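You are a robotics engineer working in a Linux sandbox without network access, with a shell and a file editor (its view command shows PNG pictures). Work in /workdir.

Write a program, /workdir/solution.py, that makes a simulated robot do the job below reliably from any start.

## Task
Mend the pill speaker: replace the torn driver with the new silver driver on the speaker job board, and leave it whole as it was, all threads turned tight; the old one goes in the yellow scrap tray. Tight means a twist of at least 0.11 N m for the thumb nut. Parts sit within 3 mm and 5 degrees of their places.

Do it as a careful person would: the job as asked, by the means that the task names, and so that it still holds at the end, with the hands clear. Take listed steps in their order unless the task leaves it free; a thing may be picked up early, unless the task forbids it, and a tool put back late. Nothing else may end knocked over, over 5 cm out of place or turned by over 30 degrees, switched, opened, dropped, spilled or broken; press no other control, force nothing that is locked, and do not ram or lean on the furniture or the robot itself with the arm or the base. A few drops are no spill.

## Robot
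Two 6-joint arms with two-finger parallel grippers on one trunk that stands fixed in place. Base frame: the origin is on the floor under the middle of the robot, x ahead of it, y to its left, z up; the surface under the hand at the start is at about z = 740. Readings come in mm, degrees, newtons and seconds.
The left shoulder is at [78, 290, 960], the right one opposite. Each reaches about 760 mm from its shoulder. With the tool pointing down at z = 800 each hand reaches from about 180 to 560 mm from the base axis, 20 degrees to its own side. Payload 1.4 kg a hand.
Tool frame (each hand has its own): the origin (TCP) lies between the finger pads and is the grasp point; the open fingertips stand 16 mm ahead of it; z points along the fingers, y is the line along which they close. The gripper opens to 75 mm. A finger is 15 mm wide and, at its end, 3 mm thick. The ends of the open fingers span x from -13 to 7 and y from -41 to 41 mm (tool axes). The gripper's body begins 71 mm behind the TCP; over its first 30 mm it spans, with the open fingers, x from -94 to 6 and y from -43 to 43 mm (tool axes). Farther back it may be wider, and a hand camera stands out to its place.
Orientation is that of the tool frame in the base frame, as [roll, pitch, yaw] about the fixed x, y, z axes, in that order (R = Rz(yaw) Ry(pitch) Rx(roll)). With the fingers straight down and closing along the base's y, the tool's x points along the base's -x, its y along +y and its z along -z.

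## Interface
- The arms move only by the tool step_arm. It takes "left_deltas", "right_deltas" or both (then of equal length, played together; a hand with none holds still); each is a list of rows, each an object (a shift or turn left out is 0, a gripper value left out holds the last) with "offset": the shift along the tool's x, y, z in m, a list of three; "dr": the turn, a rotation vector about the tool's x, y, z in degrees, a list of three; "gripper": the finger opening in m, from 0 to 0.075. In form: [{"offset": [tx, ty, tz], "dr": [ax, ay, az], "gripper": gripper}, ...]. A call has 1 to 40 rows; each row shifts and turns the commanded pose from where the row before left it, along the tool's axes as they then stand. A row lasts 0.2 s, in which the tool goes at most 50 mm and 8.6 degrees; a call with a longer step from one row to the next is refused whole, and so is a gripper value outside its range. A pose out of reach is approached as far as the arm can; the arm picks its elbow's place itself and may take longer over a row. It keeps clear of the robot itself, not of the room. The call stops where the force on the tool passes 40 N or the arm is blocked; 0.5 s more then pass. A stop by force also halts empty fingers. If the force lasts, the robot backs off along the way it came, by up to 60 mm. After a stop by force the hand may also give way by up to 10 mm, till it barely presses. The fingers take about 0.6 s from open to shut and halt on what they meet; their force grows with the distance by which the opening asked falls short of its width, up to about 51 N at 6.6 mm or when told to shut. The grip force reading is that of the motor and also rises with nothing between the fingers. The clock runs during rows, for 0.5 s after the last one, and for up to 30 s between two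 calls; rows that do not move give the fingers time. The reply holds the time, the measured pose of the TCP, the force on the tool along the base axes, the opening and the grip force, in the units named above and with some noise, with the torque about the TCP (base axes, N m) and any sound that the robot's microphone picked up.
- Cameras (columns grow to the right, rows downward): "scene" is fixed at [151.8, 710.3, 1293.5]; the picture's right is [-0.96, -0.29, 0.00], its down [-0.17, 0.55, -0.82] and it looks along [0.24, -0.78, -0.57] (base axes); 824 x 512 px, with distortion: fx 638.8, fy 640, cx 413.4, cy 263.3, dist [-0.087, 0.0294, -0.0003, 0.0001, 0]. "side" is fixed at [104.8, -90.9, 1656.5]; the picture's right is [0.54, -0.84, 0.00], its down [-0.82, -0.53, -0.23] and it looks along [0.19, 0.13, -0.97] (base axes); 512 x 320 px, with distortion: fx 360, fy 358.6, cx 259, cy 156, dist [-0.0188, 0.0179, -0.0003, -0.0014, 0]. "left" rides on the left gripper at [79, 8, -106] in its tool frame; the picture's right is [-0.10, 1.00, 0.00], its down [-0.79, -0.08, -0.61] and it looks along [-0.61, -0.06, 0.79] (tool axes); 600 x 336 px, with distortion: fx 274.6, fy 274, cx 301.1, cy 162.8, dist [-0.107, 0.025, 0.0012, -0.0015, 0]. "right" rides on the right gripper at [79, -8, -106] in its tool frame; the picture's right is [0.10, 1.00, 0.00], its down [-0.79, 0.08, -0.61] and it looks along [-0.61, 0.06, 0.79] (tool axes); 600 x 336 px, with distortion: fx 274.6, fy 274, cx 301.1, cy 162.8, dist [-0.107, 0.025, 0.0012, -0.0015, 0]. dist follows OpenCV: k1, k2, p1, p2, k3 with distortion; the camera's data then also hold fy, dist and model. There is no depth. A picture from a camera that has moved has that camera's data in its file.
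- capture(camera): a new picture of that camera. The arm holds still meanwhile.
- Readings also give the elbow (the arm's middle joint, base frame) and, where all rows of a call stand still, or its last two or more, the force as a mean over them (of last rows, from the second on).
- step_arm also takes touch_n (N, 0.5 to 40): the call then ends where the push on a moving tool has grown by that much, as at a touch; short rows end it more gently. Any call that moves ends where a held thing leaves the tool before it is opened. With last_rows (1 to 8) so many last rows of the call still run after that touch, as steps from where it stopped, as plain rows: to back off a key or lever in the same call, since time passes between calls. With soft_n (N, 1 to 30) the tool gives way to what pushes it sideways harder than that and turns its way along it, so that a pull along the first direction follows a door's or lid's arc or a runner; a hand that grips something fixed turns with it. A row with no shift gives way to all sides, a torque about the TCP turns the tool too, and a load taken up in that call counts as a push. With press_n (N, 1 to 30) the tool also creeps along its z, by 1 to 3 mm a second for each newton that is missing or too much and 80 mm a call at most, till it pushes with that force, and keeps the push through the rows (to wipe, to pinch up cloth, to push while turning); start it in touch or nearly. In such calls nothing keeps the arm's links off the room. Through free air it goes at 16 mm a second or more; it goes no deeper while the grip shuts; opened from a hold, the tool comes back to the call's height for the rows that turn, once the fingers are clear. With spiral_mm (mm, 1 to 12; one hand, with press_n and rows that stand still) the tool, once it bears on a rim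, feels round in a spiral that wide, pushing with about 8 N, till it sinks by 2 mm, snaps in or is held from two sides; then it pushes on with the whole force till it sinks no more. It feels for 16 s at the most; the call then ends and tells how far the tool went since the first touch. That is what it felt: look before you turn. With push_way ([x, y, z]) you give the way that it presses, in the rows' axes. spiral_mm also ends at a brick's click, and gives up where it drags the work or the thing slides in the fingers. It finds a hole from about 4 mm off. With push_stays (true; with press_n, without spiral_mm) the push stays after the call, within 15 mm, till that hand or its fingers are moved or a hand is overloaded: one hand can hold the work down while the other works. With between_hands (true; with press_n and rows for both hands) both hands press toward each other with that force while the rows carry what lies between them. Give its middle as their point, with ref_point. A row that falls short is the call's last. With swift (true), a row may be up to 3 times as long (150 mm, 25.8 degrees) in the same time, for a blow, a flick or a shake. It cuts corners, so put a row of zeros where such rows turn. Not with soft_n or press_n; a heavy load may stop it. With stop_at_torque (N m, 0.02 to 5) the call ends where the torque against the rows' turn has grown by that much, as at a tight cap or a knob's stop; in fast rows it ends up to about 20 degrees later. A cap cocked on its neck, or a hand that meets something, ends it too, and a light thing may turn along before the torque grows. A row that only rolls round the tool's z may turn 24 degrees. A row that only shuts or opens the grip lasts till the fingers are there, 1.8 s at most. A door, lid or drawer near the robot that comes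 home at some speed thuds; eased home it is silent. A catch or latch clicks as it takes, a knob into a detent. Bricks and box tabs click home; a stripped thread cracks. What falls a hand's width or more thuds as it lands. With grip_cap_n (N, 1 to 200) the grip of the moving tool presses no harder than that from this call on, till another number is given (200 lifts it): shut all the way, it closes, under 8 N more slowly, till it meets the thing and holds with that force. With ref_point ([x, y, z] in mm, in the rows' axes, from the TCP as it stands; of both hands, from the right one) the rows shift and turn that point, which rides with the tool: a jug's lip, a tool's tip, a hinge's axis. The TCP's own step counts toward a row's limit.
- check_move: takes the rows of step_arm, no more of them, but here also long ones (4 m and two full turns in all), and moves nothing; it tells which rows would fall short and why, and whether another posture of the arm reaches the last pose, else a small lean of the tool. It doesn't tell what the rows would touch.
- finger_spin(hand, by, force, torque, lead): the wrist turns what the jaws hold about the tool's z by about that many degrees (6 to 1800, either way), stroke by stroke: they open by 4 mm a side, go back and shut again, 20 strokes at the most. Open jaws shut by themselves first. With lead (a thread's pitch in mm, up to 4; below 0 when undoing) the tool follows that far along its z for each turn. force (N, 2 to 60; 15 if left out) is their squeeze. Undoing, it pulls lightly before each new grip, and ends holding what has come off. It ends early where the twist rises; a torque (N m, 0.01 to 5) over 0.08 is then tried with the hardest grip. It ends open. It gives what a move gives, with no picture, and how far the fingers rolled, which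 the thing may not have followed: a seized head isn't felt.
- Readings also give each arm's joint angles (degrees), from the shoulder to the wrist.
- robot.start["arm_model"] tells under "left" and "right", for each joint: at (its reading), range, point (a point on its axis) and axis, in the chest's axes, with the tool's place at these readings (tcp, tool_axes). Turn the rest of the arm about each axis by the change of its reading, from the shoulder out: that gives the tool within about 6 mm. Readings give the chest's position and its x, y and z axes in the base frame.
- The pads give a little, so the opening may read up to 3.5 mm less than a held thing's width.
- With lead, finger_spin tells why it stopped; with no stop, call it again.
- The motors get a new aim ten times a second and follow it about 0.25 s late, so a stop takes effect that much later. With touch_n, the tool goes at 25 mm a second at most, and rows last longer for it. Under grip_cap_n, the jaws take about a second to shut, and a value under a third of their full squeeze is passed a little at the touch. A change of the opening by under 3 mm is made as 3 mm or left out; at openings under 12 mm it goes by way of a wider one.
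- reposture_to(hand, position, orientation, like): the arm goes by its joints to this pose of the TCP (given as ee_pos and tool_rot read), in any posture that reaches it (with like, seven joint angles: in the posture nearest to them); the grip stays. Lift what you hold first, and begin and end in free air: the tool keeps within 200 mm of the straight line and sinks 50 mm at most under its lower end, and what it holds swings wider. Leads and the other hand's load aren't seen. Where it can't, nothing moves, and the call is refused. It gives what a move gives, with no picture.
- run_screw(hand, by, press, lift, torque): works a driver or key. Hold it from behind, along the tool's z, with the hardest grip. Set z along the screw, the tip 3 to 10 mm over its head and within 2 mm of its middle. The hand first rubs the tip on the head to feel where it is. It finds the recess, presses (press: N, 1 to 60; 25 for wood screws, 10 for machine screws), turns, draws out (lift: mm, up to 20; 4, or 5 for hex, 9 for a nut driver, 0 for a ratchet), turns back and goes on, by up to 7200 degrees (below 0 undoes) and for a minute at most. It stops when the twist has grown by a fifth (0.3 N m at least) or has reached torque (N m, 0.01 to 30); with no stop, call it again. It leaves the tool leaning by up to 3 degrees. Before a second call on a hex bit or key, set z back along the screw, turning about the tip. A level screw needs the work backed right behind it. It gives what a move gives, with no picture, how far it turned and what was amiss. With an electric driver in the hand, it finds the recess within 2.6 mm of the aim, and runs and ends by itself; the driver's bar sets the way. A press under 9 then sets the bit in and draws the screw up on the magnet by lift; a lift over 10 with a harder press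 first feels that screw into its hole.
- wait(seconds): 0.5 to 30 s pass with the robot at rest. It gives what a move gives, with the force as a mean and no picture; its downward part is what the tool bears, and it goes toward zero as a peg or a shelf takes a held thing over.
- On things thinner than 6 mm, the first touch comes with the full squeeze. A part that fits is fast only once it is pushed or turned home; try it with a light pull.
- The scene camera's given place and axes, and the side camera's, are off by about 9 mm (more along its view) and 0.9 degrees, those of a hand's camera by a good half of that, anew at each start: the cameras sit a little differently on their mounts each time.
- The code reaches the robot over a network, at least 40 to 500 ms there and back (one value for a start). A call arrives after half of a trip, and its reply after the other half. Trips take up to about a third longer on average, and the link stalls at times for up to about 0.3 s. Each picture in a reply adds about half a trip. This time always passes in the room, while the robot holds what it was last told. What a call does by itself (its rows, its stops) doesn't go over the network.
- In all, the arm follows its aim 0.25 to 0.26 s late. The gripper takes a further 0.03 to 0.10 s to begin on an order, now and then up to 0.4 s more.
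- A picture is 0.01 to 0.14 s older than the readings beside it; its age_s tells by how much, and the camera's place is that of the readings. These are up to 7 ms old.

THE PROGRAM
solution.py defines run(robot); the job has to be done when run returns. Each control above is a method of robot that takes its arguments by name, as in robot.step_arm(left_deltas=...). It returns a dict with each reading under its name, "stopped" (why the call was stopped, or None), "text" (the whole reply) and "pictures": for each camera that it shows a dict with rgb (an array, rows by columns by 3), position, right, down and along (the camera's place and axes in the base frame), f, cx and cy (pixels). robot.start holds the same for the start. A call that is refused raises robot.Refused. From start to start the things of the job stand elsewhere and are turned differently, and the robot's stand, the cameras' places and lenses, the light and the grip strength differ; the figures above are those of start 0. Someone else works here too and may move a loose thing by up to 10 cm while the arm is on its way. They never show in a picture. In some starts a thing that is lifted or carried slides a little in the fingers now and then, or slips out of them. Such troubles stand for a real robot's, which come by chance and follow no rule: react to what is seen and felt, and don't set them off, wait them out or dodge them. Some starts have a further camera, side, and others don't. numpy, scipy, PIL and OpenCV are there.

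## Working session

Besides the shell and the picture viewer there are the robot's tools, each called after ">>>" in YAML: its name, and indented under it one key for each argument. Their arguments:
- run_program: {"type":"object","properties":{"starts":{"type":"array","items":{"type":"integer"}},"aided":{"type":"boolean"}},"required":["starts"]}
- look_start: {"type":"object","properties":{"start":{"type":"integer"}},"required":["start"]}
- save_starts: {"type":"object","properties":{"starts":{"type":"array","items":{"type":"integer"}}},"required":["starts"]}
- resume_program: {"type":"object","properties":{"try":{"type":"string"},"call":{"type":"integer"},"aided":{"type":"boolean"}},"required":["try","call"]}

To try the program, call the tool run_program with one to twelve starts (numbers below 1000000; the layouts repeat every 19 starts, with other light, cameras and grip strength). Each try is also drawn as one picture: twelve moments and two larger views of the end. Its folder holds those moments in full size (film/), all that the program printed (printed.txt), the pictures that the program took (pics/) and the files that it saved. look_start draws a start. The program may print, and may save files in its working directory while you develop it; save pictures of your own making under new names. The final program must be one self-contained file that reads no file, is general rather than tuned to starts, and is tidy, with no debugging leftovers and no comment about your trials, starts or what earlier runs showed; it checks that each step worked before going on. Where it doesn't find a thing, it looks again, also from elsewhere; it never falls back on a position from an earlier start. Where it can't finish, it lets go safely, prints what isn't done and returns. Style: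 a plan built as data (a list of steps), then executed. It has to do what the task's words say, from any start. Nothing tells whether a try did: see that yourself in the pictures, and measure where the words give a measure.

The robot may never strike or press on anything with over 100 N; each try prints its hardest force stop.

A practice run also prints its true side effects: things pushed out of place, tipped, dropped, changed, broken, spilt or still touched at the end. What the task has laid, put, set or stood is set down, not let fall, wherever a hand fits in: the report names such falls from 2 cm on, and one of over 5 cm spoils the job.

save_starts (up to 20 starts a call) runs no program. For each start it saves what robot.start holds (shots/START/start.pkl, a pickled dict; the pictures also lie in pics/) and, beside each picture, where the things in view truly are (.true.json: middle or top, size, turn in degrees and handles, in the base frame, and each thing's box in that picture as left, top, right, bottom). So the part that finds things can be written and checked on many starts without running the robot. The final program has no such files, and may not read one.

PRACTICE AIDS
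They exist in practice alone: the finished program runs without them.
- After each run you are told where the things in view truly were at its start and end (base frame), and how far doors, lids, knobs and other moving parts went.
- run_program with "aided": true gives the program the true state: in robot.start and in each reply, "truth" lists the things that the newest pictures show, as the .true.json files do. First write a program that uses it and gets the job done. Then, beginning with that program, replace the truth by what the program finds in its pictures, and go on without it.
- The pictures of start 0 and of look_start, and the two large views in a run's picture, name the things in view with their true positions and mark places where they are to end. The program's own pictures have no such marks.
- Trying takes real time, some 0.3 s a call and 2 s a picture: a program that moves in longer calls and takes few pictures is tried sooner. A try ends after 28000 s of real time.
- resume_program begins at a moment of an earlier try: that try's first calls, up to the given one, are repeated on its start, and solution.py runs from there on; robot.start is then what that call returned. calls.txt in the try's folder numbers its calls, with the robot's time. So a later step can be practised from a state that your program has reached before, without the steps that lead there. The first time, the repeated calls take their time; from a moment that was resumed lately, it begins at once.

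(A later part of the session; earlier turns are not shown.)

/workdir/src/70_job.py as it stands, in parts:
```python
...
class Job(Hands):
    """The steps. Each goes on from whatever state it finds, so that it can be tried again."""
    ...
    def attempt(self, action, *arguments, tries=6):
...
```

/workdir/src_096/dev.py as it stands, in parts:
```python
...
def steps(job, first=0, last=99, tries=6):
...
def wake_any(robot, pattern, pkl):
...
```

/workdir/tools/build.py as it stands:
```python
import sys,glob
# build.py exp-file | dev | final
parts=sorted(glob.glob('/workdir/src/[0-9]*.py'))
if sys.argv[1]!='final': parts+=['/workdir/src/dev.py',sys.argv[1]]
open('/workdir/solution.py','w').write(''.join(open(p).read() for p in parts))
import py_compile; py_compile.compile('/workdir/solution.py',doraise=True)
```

```bash
cd /workdir && cat src/60_skills.py
```

```text
# ---------------------------------------------------------------- handling

SWEEP = np.cumsum([0, 8, 16] + [22] * 8 + [16, 10, 5, 2.0])
SWEEP = SWEEP / SWEEP[-1]
HALF_STROKE, PITCH, THREAD = 108, 0.8, 5.0
TIGHT = 0.22    # N m
PHASES = np.linspace(0, 6 * np.pi, 49)
RADII = 4.5 * np.minimum(np.sqrt(PHASES / PHASES[-1]), PHASES[::-1])
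SPIRAL = at(RADII * np.cos(PHASES), RADII * np.sin(PHASES), -PHASES / 10, 1.6 * np.sin(4 * PHASES))
ZIGZAG = at(np.interp(range(81), [0, 8, 24, 40, 56, 72, 80], [0, 14, -14, 14, -14, 14, 0]), 6 * np.sin(np.arange(81) * 1.06), -2)


class Hands(Planner):
    """Taking, setting down and fitting parts."""

    def pick(self, part, way):
        """Look at a part, grip it and lift it free."""
        arm, housed, (across, opening) = way.arm, self.housed(part), way.jaws or (part.across, part.opening)
        for _ in range(3):
            before = self.where(part)
            self.travel(arm, raised(before @ way.grasp, part.hover), grip=opening)
            self.see(arm.look(), self.speaker if part.seated else part)
            if norm(gap(before, self.where(part))[:2]) < 6:
                break
        pose = self.where(part)
        goal, on_board = pose @ way.grasp, part.tips <= 0 and not housed
        drop = part.hover - 14 if part.size[2] > 30 else 18
        arm.approach(raised(goal, drop), 1.5, drop)
        if not (part.seated or self.sees(arm.look(), part) and norm(gap(pose, part.pose)[:2]) < 6):
            raise Trouble(f"the {part.name} isn't between the fingers")
        arm.onward(arm.pose[2, 3] - goal[2, 3] + 6 * on_board, 5)
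        if norm(gap(goal, arm.pose)[:3]) > 3.5:
            arm.move(raised(goal, -4 * on_board), speed=3, free=False)
        if arm.pose[2, 3] - goal[2, 3] > 5:
            self.barred.append((arm.side, goal))
            raise Trouble(f"the fingers meet something beside the {part.name}")
        self.close_on(arm, part, across)
        part.held = inv(arm.pose) @ pose
        part.held[1, 3] -= placed(part.held, [0, 0, part.tips + 8])[1]
        if part.round and on_board and tilt_of(-goal) < 5:
            part.held[2, 3] = 16
        arm.part, part.seated, part.sag = part, False, 0.0
        self.see_held(arm, fresh=True)
        arm.load[2] = part.weight
        arm.rise(part.entry + 12 if housed else 8 if part is self.speaker else 16, speed=4, free=False)

    @staticmethod
    def close_on(arm, part, across):
        arm.grip(0, part.force)
        if not -3.5 < arm.width - across < 2:
            raise Trouble(f"the fingers missed the {part.name}")

    def let_go(self, arm, part):
        """Ease the push, open and rise."""
        arm.load[:] = 0
        arm.part = part.held = None
        arm.send(arm.pushing(arm.joints, 0 * UP) + [{"gripper": min(75, arm.width + 11) / 1000}], rest=0)
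        top = arm.pose[2, 3] + part.hover + 3
        arm.rise(part.size[2] - part.tips + 12, rest=0)
        arm.rise(top - arm.pose[2, 3], speed=35, grip=part.opening)

    def settle(self, part):
        """The part needs no spot kept for it any more."""
        part.spot, self.pending = None, [other for other in self.pending if other is not part]

    def put(self, arm, spot, host=None):
        """Set the held part down at a pose, on the board or in a host."""
        part = arm.part
        self.travel(arm, raised(spot @ inv(part.held), 10 if part is self.speaker else 22 + part.sag))
        view, shown = self.see_held(arm)
        if host is not None:
            before = host.pose
            self.see(view, host)
            spot = levelled(host.pose @ inv(before) @ spot, spot[2, 3])
        goal = spot @ inv(part.held)
        if part.sag:    # in a light grip, it levels itself as it comes down
            arm.grip(0, 15)
        arm.move(raised(goal, 8), speed=6, free=False)
        if arm.pose[2, 3] - goal[2, 3] < 18 + part.sag:
            arm.load[2] = -1.5
            arm.move(raised(goal, -2), speed=3, free=False)
        if part is not self.speaker and arm.pose[2, 3] - goal[2, 3] > (8 if shown else 18):
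            self.clutter.append((spot, np.array(part.size[:2]) / 2 + 25 * (not part.long), self.where(part)[2, 3]))
            raise Trouble(f"something lies under the {part.name}")
        part.pose = levelled(self.where(part), spot[2, 3])
        self.settle(part)
        self.let_go(arm, part)
        if not self.sees(arm.look(), part):
            self.visit(arm, part)

    def set_aside(self, arm):
        """Set the held part down where it can be taken up again."""
        part, grasp = arm.part, inv(arm.part.held)
        taker = {"held": Way(EASY, arm, raised(grasp, max(0, -placed(grasp, [0, 0, 16])[2])), None)}
        givers = part is not self.speaker and self.givers(part) or taker
        way = (self.resting_place(part, taker, givers) or self.resting_place(part, taker, givers, False)
               or self.resting_place(part, taker, taker, False))
        if way is None:
            raise Trouble(f"there is no room for the {part.name}")
        self.put(arm, way.pose)

    def take_up(self, part):
        """Take a part so that it can be set aside, or else the part that is most in the way; returns the arm."""
        spot = self.where(part)[None, :3, 3]
        gaps = {other: self.room(spot, blocks_of(other, other.pose)) for other in self.loose() if other.entry}
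        for thing in [part] + sorted((other for other in gaps if gaps[other] < 60 and other is not part), key=gaps.get):
            givers = self.givers(thing)
            way = self.resting_place(thing, self.takers(thing), givers) or self.last_resort(thing, givers)
            if way is not None:
                self.pick(thing, way)
                thing.held = inv(righted(inv(thing.held)))
                self.clutter += [(at(*spot[0]), (50, 50), BOARD + 1)] * (thing is not part)
                return way.arm
        raise Trouble(f"no hand can take the {part.name}")

    def fetch(self, part):
        """Take a part so that it can go where it belongs, changing hand or grasp on the board if need be."""
        for _ in range(3):
            takers, givers = self.takers(part), self.givers(part)
            way = self.direct(takers, givers)
            relay = self.resting_place(part, takers, givers) if way is not None and way.ease < 6 else None
            if way is not None and (relay is None or relay.ease < way.ease + 4):
                self.pick(part, way)
                return way
            clutter = list(self.clutter)
            self.set_aside(self.take_up(part))
            self.clutter = clutter
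        raise Trouble(f"no hand can bring the {part.name} to its place")

    def carry_speaker(self, place):
        (way,), ease = self.carries(place[None])
        if ease[0] < -10:
            raise Trouble("no hand can move the speaker")
        self.pick(self.speaker, way)
        self.put(way.arm, place)

    @staticmethod
    def wiggle(arm, goal):
        """Let the held part rest lightly on what stops it while it spirals and swings over a goal, then lower it."""
        part = arm.part
        arm.load[2] = part.weight - 1.5
        arm.move(*raised(goal @ part.held, arm.pose[2, 3] - goal[2, 3]) @ SPIRAL @ inv(part.held), speed=6, rest=0)
        arm.move(goal, speed=3, free=False)

    def asides(self, arm, hover, target):
        """Poses near one over a target from which the camera sees past the held part; where it can be, on both sides."""
        part = arm.part
        if abs(wrapped(heading_of(hover) - yaw_of(self.speaker.pose), 180)) < 45 and not part.round:
            poses = hover @ at(-10, [82, -82] - arm.mount[1, 3], -10)
            ease = np.minimum(self.reach(arm, poses, self.blocks(self.speaker), arm.width),
                              self.room(placed_all(poses @ part.held, part.hull()), BODY) - 5)
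            if ease.max() > 0:
                return poses[ease > 0]
        else:
            pivot, ahead = pose_of(target, hover[:3, :3]), hover @ at(-16 - part.size[1] / 2, 0, -10)
            poses = np.array([nudged(pivot, np.r_[0, 0, 0, -lean * hover[:3, 1]]) @ inv(pivot) @ ahead for lean in (0, 5, 10)])
        poses = self.cleared(arm, poses)
        return [poses[arm.solve(poses)[1].clip(None, 35).argmax()]]

    def see_past(self, arm, poses):
        """See the held part and the speaker from one pose or two; the speaker is taken to stand between the two finds."""
        part, finds = arm.part, []
        for pose in poses:
            self.travel(arm, pose)
            view, shown = self.see_held(arm)
            if not shown or part.round and part.held[2, 3] > 19:
                raise Trouble(f"the {part.name} has moved in the fingers")
            self.see(view, self.speaker)
            finds.append(self.speaker.pose)
        self.speaker.pose = nudged(finds[0], gap(finds[0], finds[-1]) / 2)

    def insert(self, arm, seat, entry):
        """Lower the held part onto a pose in the housing; it is free of the housing entry mm higher."""
        part, clear = arm.part, max(entry + 8, STUD_TOP + 12 - seat[2, 3])

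        def goal():
            return self.speaker.pose @ seat @ inv(part.held)

        def height():
            return arm.pose[2, 3] - goal()[2, 3]

        for slack in part.slack + np.array([0, 0, 1, 2]):
            self.see_past(arm, self.asides(arm, raised(goal(), clear), (self.speaker.pose @ seat)[:3, 3]))
            arm.move(raised(goal(), clear + 5), speed=15)
            arm.approach(raised(goal(), entry + 4), 0.5, entry + 4)
            planned = goal()
            self.see_held(arm)
            if norm(gap(planned, goal())[:2]) > 2:
                arm.approach(raised(goal(), entry + 4), 0.5, entry + 4)
            # A flat part would tip in the fingers if it went far down one stud while it missed the other.
            arm.onward(height() + 3 - entry * part.flat)
            if height() > slack:
                self.wiggle(arm, goal())
            if height() < slack:
                return
            arm.load[2] = part.weight
            arm.move(raised(arm.pose, 15), speed=5, free=False)
        raise Trouble(f"the {part.name} doesn't go into its place")

    @staticmethod
    def jostle(arm):
        """Let the gasket lie loose between the fingers and nudge it about, so that it drops over the drivers' rims."""
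        part = arm.part
        middle = levelled(part.pose, BOARD + part.seat[2, 3])
        arm.load[:] = 0
        arm.send(arm.pushing(arm.joints, 0 * UP) + [{"gripper": (part.across + 3) / 1000}], rest=0)
        poses, arm.part, part.held = middle @ ZIGZAG @ inv(part.held), None, None
        arm.move(*poses, speed=20, free=False)

    def fit(self, part):
        """Fetch a part, put it into its seat and see that it sits there."""
        way = self.fetch(part)
        arm, seat = way.arm, part.seat @ at(yaw=90 * round(yaw_of(inv(self.speaker.pose @ part.seat) @ way.pose) / 90))
        self.insert(arm, seat, part.entry)
        goal = self.speaker.pose @ seat @ inv(part.held)
        arm.load[2] = part.weight - 5
        arm.move(goal, speed=3, free=False)
        part.pose = self.where(part)
        if part is self.grille:
            arm.part, part.held, part.seated = None, None, True
            self.press(arm)
            return self.let_go(arm, part)
        if part.name == "gasket":
            self.jostle(arm)
        self.let_go(arm, part)
        found = self.match(arm.look(), part, self.speaker.pose @ seat, (3, 3, 2, 2, 2, 3),
                           others=self.speaker.pose @ perches(seat) if part.flat else ())
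        if found is not None:
            part.pose = found
        if found is None or not self.sits(part):
            raise Trouble(f"the {part.name} doesn't sit right")

    # -- the grille

    @staticmethod
    def press(arm):
        joints = arm.joints
        for force in (12, 22, 31, 15, 2):
            arm.send(arm.pushing(joints, -force * UP))

    def stance(self, holder, frame):
        """The poses of the holding and the pulling hand, and the share of outward pull, that keep the arms apart."""
        puller = holder.other
        for hold, pull in STANCES:
            joints = {holder: holder.solve(frame @ hold)[0], puller: puller.solve(frame @ at(-3) @ pull)[0]}
            for share in (0.04, 0.16, 0.28):
                way = UP + (share - 0.03) * frame[:3, 0]
                if all(self.keep_clear(joints, {holder: 0 * UP, puller: force * way}) for force in (32, 23, 14, 2)):
                    return hold, pull, share
        return *STANCES[-1], 0.4

    def draw_apart(self, holder, outward):
        """Push down with one hand and draw up with the other, harder and harder, till the grille comes."""
        puller = holder.other
        joints, start = {arm: arm.joints for arm in self.arms}, puller.pose
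        for pull in range(8, 33, 3):
            heard = self.push_both(joints, {holder: -min(pull + 8, 33) * UP - pull * outward, puller: pull * (UP + outward)})
            jump = puller.pose[2, 3] - start[2, 3]
            if "pop" in heard or jump > 5 + 0.3 * pull:
                eased = {**joints, puller: puller.joints if jump > 15 else puller.solve(raised(start, 15))[0]}
                if "snap" not in self.push_both(eased, {holder: -3 * UP, puller: 3 * UP}):
                    return holder.grip(75)
        self.push_both(joints, {arm: 0 * UP for arm in self.arms})
        raise Trouble("the grille doesn't come off")

    def pull_grille(self):
        """One hand keeps the housing down while the other draws the grille off; returns that arm."""
        grille, (_, holder, _) = self.grille, self.pull()
        puller = holder.other
        self.visit(self.worker, self.speaker)
        frame = levelled(self.pull()[2], BOARD)
        self.park(self.worker)
        hold, pull, share = self.stance(holder, frame)
        for arm, over, pose in ((holder, HOLD_OUT @ hold, frame @ hold), (puller, PULL_OUT @ pull, frame @ pull)):
            self.cross(arm, frame @ over, grip=75)
            arm.approach(frame @ raised(over, -8), 2, 30)
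            arm.move(pose, speed=10, free=False)
            if norm(gap(pose, arm.pose)[:3]) > 7:
                raise Trouble("the fingers meet something beside the speaker")
        for arm in (holder, puller):
            self.close_on(arm, grille, grille.across)
        before = puller.pose
        self.draw_apart(holder, share * frame[:3, 0])
        # The grille's far end is kept down by the other hand, so it turns in the fingers as far as these spring up.
        jump = max(0, puller.pose[2, 3] - before[2, 3])
        holder.move(frame @ HOLD_OUT @ hold, speed=12, free=False)
        self.park(holder)
        if puller.unsure:
            puller.reset()
        puller.load[2] = grille.weight
        for height in (20 + jump, 50 + 1.4 * jump):
            puller.move(raised(before, height), speed=6, free=False)
            if puller.pose[2, 3] < before[2, 3] + height - 11:
                puller.move(before, speed=4, free=False)
                raise Trouble("the housing comes up with the grille")
        grille.held, grille.seated, grille.sag = inv(before) @ self.where(grille), False, 1.4 * jump + 1
        puller.part = grille
        return puller

    def press_home(self):
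        """See how high the ends of the grille stand, and press on it till it is down."""
        arm, speaker = self.worker, self.speaker
        for _ in range(5):
            self.visit(arm, speaker)
            ends = placed(speaker.pose, [[100, 0, 0], [-100, 0, 0]])[:, 2] - BOARD
            if ends.max() < 2:
                return
            spot = placed(speaker.pose, [np.clip(15 * (ends[0] - ends[1]), -60, 60), 0, 76])
            goal = hand_at(*spot, arm.bearing(spot))
            self.travel(arm, raised(goal, 25), grip=0)
            arm.move(raised(goal, -3), speed=5, free=False)
            self.press(arm)
            arm.move(raised(goal, 30), speed=8)
        raise Trouble("the grille doesn't go home")

    # -- nuts

    def nut_centre(self, nut):
        return placed(self.where(nut), [0, 0, 18 + np.clip(nut.rise, 0, THREAD)])

    def stroke(self, arm, nut, swing, grip, step=None, **options):
        """Set the grip, then turn the hand about a nut till it is so far off the arm's bearing, swiftly or by steps."""
        centre = self.nut_centre(nut)
        facing = arm.bearing(centre)
        first = wrapped(heading_of(arm.pose) - facing)
        shares = np.linspace(0, 1, int(abs(swing - first) / step) + 2) if step else SWEEP
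        if grip < nut.across:
            nut.rise += PITCH * (swing - first) / 360
            end = np.r_[nut.home - nut.walk, self.nut_centre(nut)[2]]
        else:
            end = centre + nut.landing
        poses = hand_at(*(centre + np.outer(shares, end - centre)).T, facing + first + (swing - first) * shares)
        if arm.solve(poses)[1].min() < -12:
            self.place = None
            raise Trouble(f"the {nut.name} is out of reach")
        rows, arm.unsure = [{"gripper": grip / 1000}] + arm.rows(arm.lead(poses)[1:], swift=not step), True
        return arm.send(rows, rest=0, **(options if step else {"swift": True}))

    def see_nut(self, arm, nut):
        """See a nut on its stud; the speaker is taken to have moved with it."""
        guess = raised(self.where(nut), np.clip(nut.rise, 0, THREAD))
        pose = self.match(arm.look(), nut, guess, (3, 3, 0.01, 0, 0, 0))
        if pose is None:
            raise Trouble(f"the {nut.name} isn't on its stud")
        self.speaker.pose = at(*(pose - guess)[:2, 3]) @ self.speaker.pose

    def over_nut(self, arm, nut, swing):
        """Put the open fingers round a nut on its stud."""
        facing = arm.bearing(self.nut_centre(nut))
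        self.travel(arm, hand_at(*self.nut_centre(nut) + [0, 0, 45], facing), grip=36)
        self.see(arm.look(), self.speaker)
        arm.move(hand_at(*self.nut_centre(nut) + [0, 0, 27], facing + swing))
        try:
            self.see_nut(arm, nut)
        except Trouble:
            nut.pose = self.where(nut)
            nut.seated = not self.search(nut) or norm(gap(self.where(nut), nut.pose)[:2]) < 7
            raise
        goal = hand_at(*self.nut_centre(nut), facing + swing)
        nut.begin(goal)
        arm.move(raised(goal, 12), goal, speed=8)

    def swing_back(self, arm, nut, swing):
        """Open, turn back and see the nut again; learn from it how to land on the nut and leave it in its place."""
        self.stroke(arm, nut, swing, 36)
        self.see_nut(arm, nut)
        centre = self.nut_centre(nut)
        nut.landing = np.clip(nut.landing - 0.6 * (arm.pose[:3, 3] - centre), -6, 6)
        nut.walk = np.clip(nut.walk + 0.4 * (centre[:2] - nut.home), -7, 7)

    def comes_off(self, arm, nut):
        """Lift the gripped nut, and see whether the plate stays behind."""
        here, speaker = arm.pose, self.speaker
        held = inv(here) @ at(*here[:2, 3], self.nut_centre(nut)[2] - 18)
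        self.see(arm.look(), speaker)
        for lift in (26, 34):
            arm.move(raised(here, lift), speed=5, free=False)
            view = arm.look()
            view.hide(placed(view.tool @ held, nut.hull()), 4)
            pose = self.match(view, speaker, speaker.pose)
            if arm.width < nut.across - 2.3:
                raise Trouble(f"the {nut.name} has slipped out of the fingers")
            if arm.pose[2, 3] > here[2, 3] + 16:
                if pose is None or norm(gap(speaker.pose, pose)[:3]) > 5:
                    break
                nut.held, nut.seated, arm.part = held, False, nut
                self.see_held(arm, fresh=True)
                return True
        arm.move(here, speed=4, free=False)
        return False

    def unscrew(self, nut):
        """Turn a nut off its stud; returns the arm that holds it."""
        arm = self.worker
        self.over_nut(arm, nut, -HALF_STROKE)
        if nut.rise > THREAD:   # if it is off its thread already, turning would jam it
            arm.grip(17)
            if self.comes_off(arm, nut):
                return arm
        for _ in range(18):
            self.stroke(arm, nut, HALF_STROKE, 17)
            if nut.rise > THREAD and self.comes_off(arm, nut):
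                return arm
            self.swing_back(arm, nut, -HALF_STROKE)
        raise Trouble(f"the {nut.name} doesn't come off")

    def start_nut(self, nut):
        """Fetch a nut, set it on its stud and turn it onto the thread under a light push."""
        arm = self.fetch(nut).arm
        heading = arm.bearing((self.speaker.pose @ nut.seat)[:3, 3]) + HALF_STROKE - 8
        self.insert(arm, nut.seat @ at(z=3, yaw=heading - heading_of(self.speaker.pose @ inv(nut.held))), 7)
        arm.load[2], arm.part = -2, None
        nut.held, nut.seated, nut.rise = None, True, THREAD
        nut.begin(self.where(nut))
        self.stroke(arm, nut, -HALF_STROKE, 17, 7)
        arm.load[2] = 0

    def screw(self, nut):
        """Turn a nut down its stud till it is tight."""
        arm, idle = self.worker, [0.1]
        if nut.seated:
            self.over_nut(arm, nut, HALF_STROKE)
        else:
            self.start_nut(nut)
            self.swing_back(arm, nut, HALF_STROKE)
        for _ in range(20):
            if nut.rise > 0.95:
                self.stroke(arm, nut, -HALF_STROKE, 17)
                idle.append(arm.twist)
            else:
                arm.grip(0, 40)
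                if self.stroke(arm, nut, 32 - HALF_STROKE, 0, 5, stop_at_torque=0.1) and self.tighten(arm, np.median(idle)):
                    self.let_go(arm, nut)
                    return self.search(self.speaker)
            self.swing_back(arm, nut, HALF_STROKE)
        raise Trouble(f"the {nut.name} doesn't get tight")

    def tighten(self, arm, idle):
        """Bear down and turn on in small steps; returns whether the twist came, or grew enough to turn the housing."""
        start, yaws, tight = arm.pose, [], False
        room = HALF_STROKE + wrapped(heading_of(start) - arm.bearing(start[:3, 3]))
        arm.load[2] = -6
        for turn in np.arange(0, min(60, room - 2), 4):
            arm.send(arm.rows(arm.lead(start @ at(yaw=turn + np.array([0, 2, 4])))[1:]))
            twist = arm.twist - idle
            if 0.08 < twist < TIGHT and self.sees(arm.look(), self.speaker):
                yaws.append(yaw_of(self.speaker.pose))
            tight = twist >= TIGHT or len(yaws) > 2 and wrapped(yaws[0] - yaws[-1]) > 5
            if tight:
                break
        arm.load[2] = 0
        arm.grip(30)    # before the twist is eased, which might turn the nut back
        return tight
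```

```bash
cd /workdir && cat src/55_plan.py src/40_parts.py; cat exp/e46.py
```

```text
# ---------------------------------------------------------------- choosing places, arms and grasps

Way = namedtuple("Way", "ease arm grasp pose jaws", defaults=[None])     # jaws: width and opening, if not as usual
# The two hands at the grille, in the speaker's frame: as close together as they can be, and farther apart.
STANCES = [(hand_at(-38 - 3 * k, 0, 18, 0, 30), hand_at(40 + 3 * k, 0, 51, 180, 49 + 2 * k)) for k in range(4)]
(HOLD, PULL), HOLD_OUT, PULL_OUT = STANCES[0], at(-35, 0, 65), at(30, 0, 40)


def effort(start, poses):
    """What a carry from a pose to each of some poses costs, in units of ease."""
    return norm(poses[:, :2, 3] - start[:2, 3], axis=1) / 80 + abs(wrapped(yaw_of(poses) - yaw_of(start))) / 60


def righted(grasp):
    """A grasp at no more lean than the hand can have over the board; the part tips upright as it is let go."""
    lean = np.degrees(np.arctan2(-grasp[2, 0], -grasp[2, 2]))
    return grasp @ nudged(at(z=12), np.array([0, 0, 0, 0, lean - np.clip(lean, -36, 44), 0])) @ at(z=-12)


class Planner(Eyes):
    """Where the speaker is worked on, where its parts wait, and which hand takes them how."""

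    def __init__(self, robot):
        super().__init__(robot)
        self.pending = [self.parts[name] for name in ("grille", "gasket", "plate", "torn driver", "new driver",
                                                      "first nut", "second nut")]     # these may yet need a spot
        self.horizon = 655      # so far from its shoulder, an arm can still look into the grille's holes

    def spots(self, part, blocks):
        """The free poses for a part on the board, and the room round each."""
        (pose, half), step = self.board, 15 if part.long else 20
        grid = np.meshgrid(*(np.arange(-size, size, step) for size in half), np.arange(0, 360, 15 if part.long else 30))
        poses, (spine, radius) = pose @ at(grid[0].ravel(), grid[1].ravel(), 0, grid[2].ravel()), part.spine()
        points = placed_all(poses, spine)
        room = np.minimum(self.room(points, blocks) - radius, self.inside(points).min(-1) - radius + 12)
        return poses[room > 4], room[room > 4]

    def ways(self, part, poses, host=None):
        """For each arm and grasp that can hold a part at one of the poses, in a host or on the board: the best."""
        blocks, housed, found = self.blocks(part, host), host is self.speaker, {}
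        for arm in [self.worker] if housed else self.arms:
            for heading in part.headings:
                for lean in (0,) if housed else (0, 15, 28):
                    grasp = part.grasp(heading, lean)
                    ease = self.reach(arm, poses @ grasp, blocks, part.opening, part.hover) - lean / 4
                    if housed and "driver" in part.name:
                        ease[abs(wrapped(heading_of(poses @ grasp) - yaw_of(host.pose), 180)) > 45] = -90
                    if ease.max() > -10:
                        found[arm.side, heading, lean] = Way(ease.max(), arm, grasp, poses[ease.argmax()])
        return found

    def takers(self, part):
        """The usual ways of taking a part from where it is."""
        if tilt_of(self.where(part)) > 8:
            return {}
        if part is self.grille and part.seated:
            _, holder, frame = self.pull()
            return {"pull": Way(EASY, holder.other, inv(self.where(part)) @ frame @ PULL, None)}
        return self.ways(part, self.where(part)[None], self.speaker if self.housed(part) else None)

    def givers(self, part):
        """The ways of bringing a part to where it belongs in the end."""
        if part.name == "torn driver":
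            return self.ways(part, self.tray.pose @ at(z=4, yaw=np.arange(0, 360, 30)), self.tray)
        seat = self.parts["torn driver"].seat if part.seat is None else part.seat
        turns = [0] if part.long else np.arange(0, 360, 90)
        return self.ways(part, self.speaker.pose @ seat @ at(yaw=turns), self.speaker)

    def resting_place(self, part, takers, givers, kept=True):
        """The best spot that one of the takers reaches and one of the givers too, as a way; None if there is none.

        With kept, it stays off the spots that are kept for other parts."""
        blocks = self.blocks(part, kept=kept)
        spots, room = self.spots(part, blocks)
        if not (len(spots) and takers and givers):
            return None
        tables = {}
        for key, way in {**takers, **givers}.items():
            tables[key] = self.reach(way.arm, spots @ way.grasp, blocks, part.opening, part.hover)
        there, onward = (np.array([np.minimum(way.ease, tables[key]) for key, way in ways.items()])
                         for ways in (takers, givers))
        ease = np.minimum(room, np.minimum(there.max(0), onward.max(0)))
        costs = effort(self.where(part), spots) + (0 if part.spot is None else effort(part.spot, spots).clip(0, 1.5))
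        best = (ease + (room.clip(0, 45) + there.max(0) + onward.max(0)) / 8 - costs).argmax()
        way = list(takers.values())[there[:, best].argmax()]
        return way._replace(ease=ease[best], pose=spots[best]) if ease[best] > -10 else None

    def last_resort(self, part, givers):
        """A way of taking a part that lies badly, by any handle, leaning more and closer to things; or None."""
        blocks, found = self.blocks(part, self.housed(part) and self.speaker, unseen=False), []
        leans = np.arange(-72, 97, 12) if tilt_of(self.where(part)) > 40 else np.arange(-24, 37, 12)
        for arm, (heading, along, across) in product(self.arms, part.handles()):
            grasps = np.array([part.grasp(heading, lean, along) for lean in leans])
            tools = self.where(part) @ grasps
            eases = self.reach(arm, tools, blocks, across + 13, part.hover)
            eases -= (abs(along) + abs(leans) + 200 * abs(tools[:, 2, 1])) / 15
            found.append(Way(eases.max(), arm, grasps[eases.argmax()], None, (across, across + 13)))
        return next((way for way in sorted(found, key=lambda way: -way.ease) if way.ease > -30
                     and self.resting_place(part, {"odd": Way(EASY, way.arm, righted(way.grasp), None)}, givers, False)), None)

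    @staticmethod
    def direct(takers, givers):
        """The best way that both takes a part and brings it to its place, or None."""
        shared = [way._replace(ease=min(way.ease, takers[key].ease)) for key, way in givers.items() if key in takers]
        return max(shared, key=lambda way: way.ease, default=None)

    def allot(self, order):
        """Keep a spot for each part that will need one, in that order; returns the ease of the tightest."""
        routes = []
        for part in order:
            givers = self.givers(part)
            makeshift = {key: way._replace(ease=-9) for key, way in givers.items() if not part.seated}
            routes.append((part, self.takers(part) or makeshift, givers))
        for _ in range(2):
            eases = [EASY]
            for part, takers, givers in routes:
                way = self.direct(takers, givers) if "driver" in part.name else None
                if way is None or way.ease < 6:
                    way = self.resting_place(part, takers, givers)
                    part.spot = None if way is None else way.pose
                    eases.append(-90 if way is None else way.ease if part.long else way.ease + 10)
                else:
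                    part.spot = None
            if min(eases) >= EASY - 2 or min(eases) < -10:
                break
        return min(eases)

    def keep_spots(self, spots=None):
        for part in self.pending:
            part.spot = spots and spots[part.name]

    def kept_spots(self):
        return {part.name: part.spot for part in self.pending}

    def reallot(self):
        """See that the kept spots still do, else allot them anew in other orders; returns the ease of the tightest."""
        long, small = ([part for part in self.pending if part.long == kind] for kind in (True, False))
        results = [(self.allot(self.pending), self.kept_spots())]
        for order in permutations(long):
            if results[-1][0] > 6:
                break
            self.keep_spots()
            results.append((self.allot([*order, *small]), self.kept_spots()))
        ease, spots = max(results, key=lambda result: result[0])
        self.keep_spots(spots)
        return ease

    def pulls(self, places):
        """For either arm as the holder: the ease of drawing the grille off at each place, and the frames for it."""
        blocks = self.blocks(self.speaker)
        for holder in self.arms:
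            frames = places @ at(yaw=180 * (places[:, 1, 0] * holder.sign > 0))
            eases = [self.reach(holder, frames @ HOLD, blocks), self.reach(holder, frames @ HOLD_OUT @ HOLD, blocks) + 6,
                     self.reach(holder.other, frames @ PULL, blocks, hover=60),
                     self.reach(holder.other, frames @ PULL_OUT @ PULL, blocks) + 6]
            yield np.min(eases, 0), holder, frames

    def pull(self):
        options = [(ease[0], holder, frames[0]) for ease, holder, frames in self.pulls(self.speaker.pose[None])]
        return max(options, key=lambda option: (option[0] > 0) * (30 * (option[1] is self.holder) + option[0]))

    def carries(self, places):
        """For each place, the best way of carrying the speaker there, and its ease."""
        speaker, blocks = self.speaker, self.blocks(self.speaker)
        ways = [way for way in self.takers(speaker).values() if way.arm.learned]
        table = np.array([np.minimum(way.ease, self.reach(way.arm, places @ way.grasp, blocks, hover=speaker.hover))
                          for way in ways] + [np.full(len(places), -90)])
        return [(ways + [None])[index] for index in table.argmax(0)], table.max(0)

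    def choose_place(self):
        """Choose the place for the speaker, the arm that works in it, and the spots for its parts."""
        start, blocks = self.speaker.pose, self.blocks(self.speaker)
        places, room = self.spots(self.speaker, blocks)
        near = abs(wrapped(yaw_of(places) - yaw_of(start))) < 70
        places, room = np.vstack([start[None], places[near]]), np.r_[EASY, room[near]]
        costs = effort(start, places) + 3 * (np.arange(len(places)) > 0)
        room[1:] = np.minimum(room[1:], self.carries(places[1:])[1] + 12)
        for arm in (arm for arm in self.arms if not arm.learned):
            room = np.minimum(room, (self.horizon - norm(places[:, :2, 3] - arm.chain.points[0, :2], axis=1)) / 2)
        studs = placed_all(places, np.array([[x, 0, 63] for x in STUDS])).reshape(-1, 3)
        pulls = [(ease, holder) for ease, holder, _ in self.pulls(places)] if self.grille in self.pending else [(EASY, None)]
        options = []
        for worker in self.arms:
            sweeps = self.reach(worker, hand_at(*studs.T, worker.bearing(studs)), blocks, 36, 47).reshape(-1, 2).min(1)
            for ease, holder in pulls:
                ease = np.minimum(np.minimum(room, sweeps), ease)
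                options += [(ease[k] - costs[k], ease[k], k, worker, holder) for k in np.nonzero(ease > 3)[0]]
        tried = []
        for bound, ease, k, self.worker, self.holder in sorted(options, key=lambda option: -option[0]):
            if len(tried) == 14 or tried and bound < max(item[0] for item in tried) + 1:
                break
            if not any(effort(place, places[k:k + 1])[0] < 0.6 and roles == (self.worker, self.holder)
                       for _, place, roles, _ in tried):
                self.speaker.pose = places[k]
                self.keep_spots()
                ease = min(ease, self.allot(self.pending))
                tried.append((ease - costs[k], places[k], (self.worker, self.holder), self.kept_spots()))
        self.speaker.pose = start
        if not tried:
            raise Trouble("there is no room to work on the speaker")
        _, place, (self.worker, self.holder), spots = max(tried, key=lambda item: item[0])
        self.keep_spots(spots)
        return place


# ---------------------------------------------------------------- the parts
# A part's frame has its origin in the middle of its underside, and x along its length.

GRILLE_TOP = BOARD + 60
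STUD_X, DRIVER_X, STUD_TOP = 92.8, 47.8, 54.7
DARK, PALE = np.ones(3) / 3, -np.ones(3) / 3
BRASS, BLUE, GREEN = np.array([-0.6, -0.2, 0.8]), np.array([1, 0, -1.0]), np.array([1, -1, 0.0])

HOLES, STUDS = (DRIVER_X, -DRIVER_X), (STUD_X, -STUD_X)

NUT_EDGES = [Edge(np.vstack([disc(10.2, 0), disc(10.2, 10)]), BRASS)]
DRIVER_EDGES = [Edge(np.vstack([disc(19, 23), disc(18.3, 24.3), disc(16.7, 25)]), DARK), Edge(slab(46, 46, 4.5, 23))] + [
    Edge(disc(1.7, 23, x, y), DARK) for x in (-18, 18) for y in (-18, 18)]
TOPPLED = nudged(at(), np.array([-11, 0, 11.7, 0, 64, 0]))      # a driver that lies on its magnet and its flange
TOPPLED_EDGES = [Edge(np.vstack([disc(13, 0), disc(13, 15)]), DARK), Edge(np.vstack([slab(46, 46, 4.5, z) for z in (20, 23)]))]
GASKET_EDGES = [Edge(np.vstack([slab(212, 50, 25, 0), slab(212, 50, 25, 5)]), BLUE)] + [
    Edge(disc(19.8, z, x), -BLUE, side) for x in HOLES for z, side in ((0, -1), (5, 1))]
PLATE_EDGES = [Edge(slab(212, 50, 25, 4)), Edge(slab(212, 50, 25, 0), None, 1), Edge(slab(30, 12, 0.5, 13))] + [
    Edge(disc(19.8, z, x), None, side) for x in HOLES for z, side in ((0, -1), (4, 0))] + [Edge(disc(3, 4, x)) for x in STUDS]
UNDER_PLATE_EDGES = [Edge(slab(212, 50, 25, 35.7), BLUE, 1)] + [Edge(disc(19.8, 35.7, x), -BLUE, -1) for x in HOLES]
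TRAY_EDGES = [Edge(np.vstack([slab(100, 85, 8, 0), slab(100, 85, 8, 20)]), BRASS)]
HOUSING_EDGES = [Edge(slab(34, 38.5, 0.5, 27.3), GREEN), Edge(slab(230, 58, 29, 22), DARK)]


def stud_edges(low, colour):
    return [Edge(np.vstack([disc(2.5, low, x), disc(2.5, STUD_TOP - 1.2, x), disc(1.4, STUD_TOP, x)]), colour)
            for x in STUDS]


class Part:
    """A thing of the job: its shape, how it is gripped, and where it is now."""

    def __init__(self, name, size, edges=None, across=0, tips=0, headings=(), back=0, force=30, weight=0.0,
                 seat=None, entry=0, slack=0):
        self.name, self.size, self.edges, self.weight = name, size, edges, weight
        self.across, self.force = across, force     # the width that the fingers grip, and how hard
        self.tips, self.headings, self.back = tips, headings, back      # where the fingertips go, and which ways round
        self.seat, self.entry = seat, entry         # its place in the housing, and the height at which it is free of it
        self.slack = slack                          # it has gone in if it is no higher than this over its place
        self.seated, self.seen = seat is not None, name == "speaker"     # seen: from close by
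        self.pose = self.held = self.spot = None    # when loose; in the tool frame when held; the spot kept for it
        self.sag = 0.0                              # when held, an end may hang so much lower than is known
        self.long, self.round, self.flat = size[0] > 2 * size[1], size[0] < 30, size[0] > 10 * size[2]
        self.swing = 0 if self.round else 45 if size[0] == size[1] else 90     # a wider turn shows nothing new
        self.opening, self.hover = min(75, across + 22), max(40, size[2] - tips + 18)

    def grasp(self, heading, lean=0, along=0):
        return at(along, yaw=heading) @ hand_at(-self.back, 0, self.tips + 4 + min(3, abs(lean) / 12), 0, lean) @ at(z=-12)

    def handles(self):
        """All that it can be gripped by at need: the heading, the place along it, and the width there."""
        if self.round:
            return [(heading, 0, self.across) for heading in range(0, 360, 24)]
        places = (0, 35, -35, 70, -70) if self.headings == (0, 180) else (0,)
        bridge = [(90, 0, 55), (270, 0, 55)] if self.name == "gasket" else []
        return [(heading, along, self.across) for heading in self.headings for along in places] + bridge

    def hull(self):
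        length, width, height = self.size
        radius = width / 2 if self.long or self.round else 4
        return np.vstack([slab(length, width, radius, 0), slab(length, width, radius, height)])

    def spine(self):
        """Points and a radius, whose circles cover the ground that the part takes."""
        length, width, _ = self.size
        along = np.linspace(-1, 1, 7) * (length - width) / 2 if self.long else [0]
        return np.outer(along, [1, 0, 0]), width / 2 if self.long or self.round else 0.65 * width


class Nut(Part):
    """A thumb nut, and what is learned while it is turned."""

    def __init__(self, name, x):
        super().__init__(name, (20.4, 20.4, 10), NUT_EDGES, 20, 0, (0, 90, 180, 270), seat=at(x, 0, 45), entry=10,
                         slack=1.3)
        self.rise = 0.0     # how far up its stud it is
        self.begin(at())

    def begin(self, pose):
        """Keep where the nut is to stay, and start anew on how far a stroke drags it and how a back swing lands."""
        self.home, self.walk, self.landing = pose[:2, 3], np.zeros(2), np.array([0, 0, 2.0])


def make_parts():
    along, across, square = (0, 180), (90, 270), (0, 90, 180, 270)
    driver = dict(size=(46, 46, 25), edges=DRIVER_EDGES, across=46, tips=16, headings=square, weight=0.5,
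                  entry=15, slack=7)
    parts = [
        Part("speaker", (230, 58, 60), None, 58, 3, along, force=60, weight=6),
        Part("grille", (230, 58, 38), None, 58, 12, along, back=20, force=60, weight=1, seat=at(z=22), entry=24,
             slack=12),
        Nut("first nut", STUD_X),
        Nut("second nut", -STUD_X),
        Part("plate", (212, 50, 13), PLATE_EDGES, 30, 5, across, weight=0.5, seat=at(z=40.7), entry=14, slack=2.5),
        Part("gasket", (212, 50, 5), GASKET_EDGES, 50, -0.5, along, seat=at(z=35.7), entry=19, slack=4.5),
        Part("good driver", seat=at(-DRIVER_X, 0, 13.6), **driver),
        Part("torn driver", seat=at(DRIVER_X, 0, 13.6), **driver),
        Part("new driver", **driver),
        Part("tray", (100, 85, 20), TRAY_EDGES)]
    return {part.name: part for part in parts}
KS = np.arange(49)
ZIG = at(np.interp(KS, [0, 8, 24, 40, 48], [0, 14, -14, 14, 0]), 6 * np.sin(KS * np.pi / 3))
def heights(self, arm, hover):
    part = self.parts['gasket']; res = []
    for pose in hover @ at(-10, [95, -95] - arm.mount[1, 3], 0):
        self.travel(arm, pose, grip=75); view = arm.look()
        seat = self.speaker.pose @ part.seat
        g = self.match(view, part, seat, (3, 3, 0, 0, 0, 2))
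        row = []
        for edges in (stud_edges(43, PALE), HOUSING_EDGES[1:]):
            h, ag = fit_shape(view, g @ inv(part.seat), edges, (3, 3, 0, 0, 0, 2), 4)
            cam = placed(inv(h @ part.seat), view.pose[:3, 3])
            row.append(np.r_[placed(inv(h) @ g, [[x, 0, 0] for x in HOLES])[:, 1], -cam[1] / cam[2], ag])
        res.append(row)
    d = np.array(res[0]) - res[1]
    return ' H%s ag%s T%s' % ((d[:, :2] / d[:, 2:3]).ravel(), np.array(res)[..., 3].ravel(), np.array(tru(self.robot, 'gasket')['foot_top_z']) - [785, 790])
def run(robot):
    b = wake_any(robot, '087*', 's12'); part = b.parts['gasket']; self = b
    out = open('rub.txt', 'w'); rng = np.random.default_rng(1)
    try:
      for trial in range(3):
        if trial:
            b.pending.append(part); b.take_out(part)
            d = b.parts['new driver']; d.pose = b.where(d); d.seated = False; s = d.seat; d.seat = s @ at(*rng.uniform(-1.2, 1.2, 2)); b.fit(d); d.seated = True; d.seat = s
        way = b.fetch(part)
        arm, seat = way.arm, part.seat @ at(yaw=90 * round(yaw_of(inv(self.speaker.pose @ part.seat) @ way.pose) / 90))
        b.insert(arm, seat, part.entry)
        mid = self.speaker.pose @ seat; h = tru(b.robot, 'housing'); held = part.held
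        print('\n', trial, 'c%d' % b.robot.calls, h['centre'][:2], h['yaw'], end='', file=out)
        arm.load[2] = -3; arm.move(mid @ inv(held), speed=3, free=False)
        mid = levelled(self.where(part), mid[2, 3])
        arm.load[2] = 0; arm.send(arm.pushing(arm.joints, 0 * UP) + [{"gripper": 0.053}], rest=0)
        for k in range(3):
            arm.look(); t = np.array(tru(b.robot, 'gasket')['foot_top_z']) - [785, 790]; print(' ', t, 'w%.1f' % arm.width, end='', file=out, flush=True)
            if t[1] <= 0 or k == 2: break
            if trial == 0 and k == 0:
                print(heights(b, arm, raised(mid @ inv(held), 32)), end='', file=out, flush=True)
                b.travel(arm, raised(mid @ inv(held), 30)); arm.move(mid @ inv(held), speed=6); arm.grip(53)
            arm.move(*raised(mid, -2) @ ZIG @ inv(held), speed=20, free=False)
        part.pose = mid; b.let_go(arm, part); part.seated = True
        print(heights(b, arm, raised(mid @ inv(held), 32)), end='', file=out)
        h = tru(b.robot, 'housing'); print(' ', h['centre'][:2], h['yaw'], end='', file=out, flush=True)
    except Trouble as t: print(t)
    finally: finish()
```

```bash
cd /workdir && cat > exp/e47.py <<'EOF'
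def run(robot):
    b = wake_any(robot, '096*', 'end')
    first, last = {333: (6, 8), 612: (11, 14), 640: (11, 12)}[b.robot.calls]
    b.attempt(Job.regroup, tries=2)
    steps(b, first, last, tries=4)
EOF
grep -n "==== end" runs/096_start9[057]/log.txt; python tools/build.py exp/e47.py
```

```text
runs/096_start90/log.txt:163:==== end call 333 t 707 cpu 100
runs/096_start95/log.txt:311:==== end call 612 t 1350 cpu 146
runs/096_start97/log.txt:324:==== end call 640 t 1293 cpu 162
```

>>> resume_program:
  try: "096_start97"
  call: 640
  aided: true

```text
start 97: the program ran to its end; ended at 1675 s after 200 calls; force stops 0; side effects: none; picture: runs/097_start97/film.png
truly, at the start (base frame, mm): pill speaker housing middle [447.0, 82.0, 776.0], turned -104.0 degrees; silver driver middle [300.0, 217.0, 762.0], turned -39.0 degrees; pill speaker grille middle [447.0, 82.0, 790.0], turned -104.0 degrees; yellow scrap tray top [454.0, -115.0, 753.0], turned -135.0 degrees; parts rest middle [264.0, 46.0, 756.0], turned -92.0 degrees; speaker job board middle [359.0, 43.0, 744.0], turned -92.0 degrees; scrap tray middle [454.0, -115.0, 759.0], turned 45.0 degrees; solder reel middle [231.0, -340.0, 754.0], turned -85.0 degrees; solder reel middle [231.0, -426.0, 754.0], turned -94.0 degrees; speaker leaflet middle [677.0, 7.0, 873.0], turned -92.0 degrees
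truly, at the end (base frame, mm): pill speaker housing middle [401.0, 119.0, 776.0], turned -92.0 degrees; silver driver middle [311.0, 227.0, 766.0], turned -45.0 degrees; silver driver middle [400.0, 71.0, 775.0], turned -92.0 degrees; driver gasket middle [329.0, -81.0, 751.0], turned 28.0 degrees; clamp plate middle [474.0, 96.0, 755.0], turned -92.0 degrees; thumb nut middle [268.0, -48.0, 754.0], turned -140.0 degrees; thumb nut middle [304.0, -25.0, 754.0], turned -31.0 degrees; pill speaker grille middle [383.0, 324.0, 768.0], turned -1.0 degrees; torn driver middle [460.0, -120.0, 766.0], turned -134.0 degrees; yellow scrap tray top [454.0, -115.0, 753.0], turned -135.0 degrees; parts rest middle [264.0, 46.0, 756.0], turned -92.0 degrees; solder reel middle [231.0, -340.0, 754.0], turned -85.0 degrees; speaker job board middle [359.0, 43.0, 744.0], turned -92.0 degrees; solder reel middle [231.0, -426.0, 754.0], turned -94.0 degrees; flux tin middle [231.0, -510.0, 755.0], turned -90.0 degrees; wooden caddy middle [471.0, -430.0, 762.0], turned -90.0 degrees
woke 096_start97 640 0.7
    trouble: the new driver isn't where it was
    trouble: the new driver isn't where it was
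    trouble: the new driver isn't where it was
    trouble: the new driver isn't where it was
FAILED at 11 put the new driver in call 840
```

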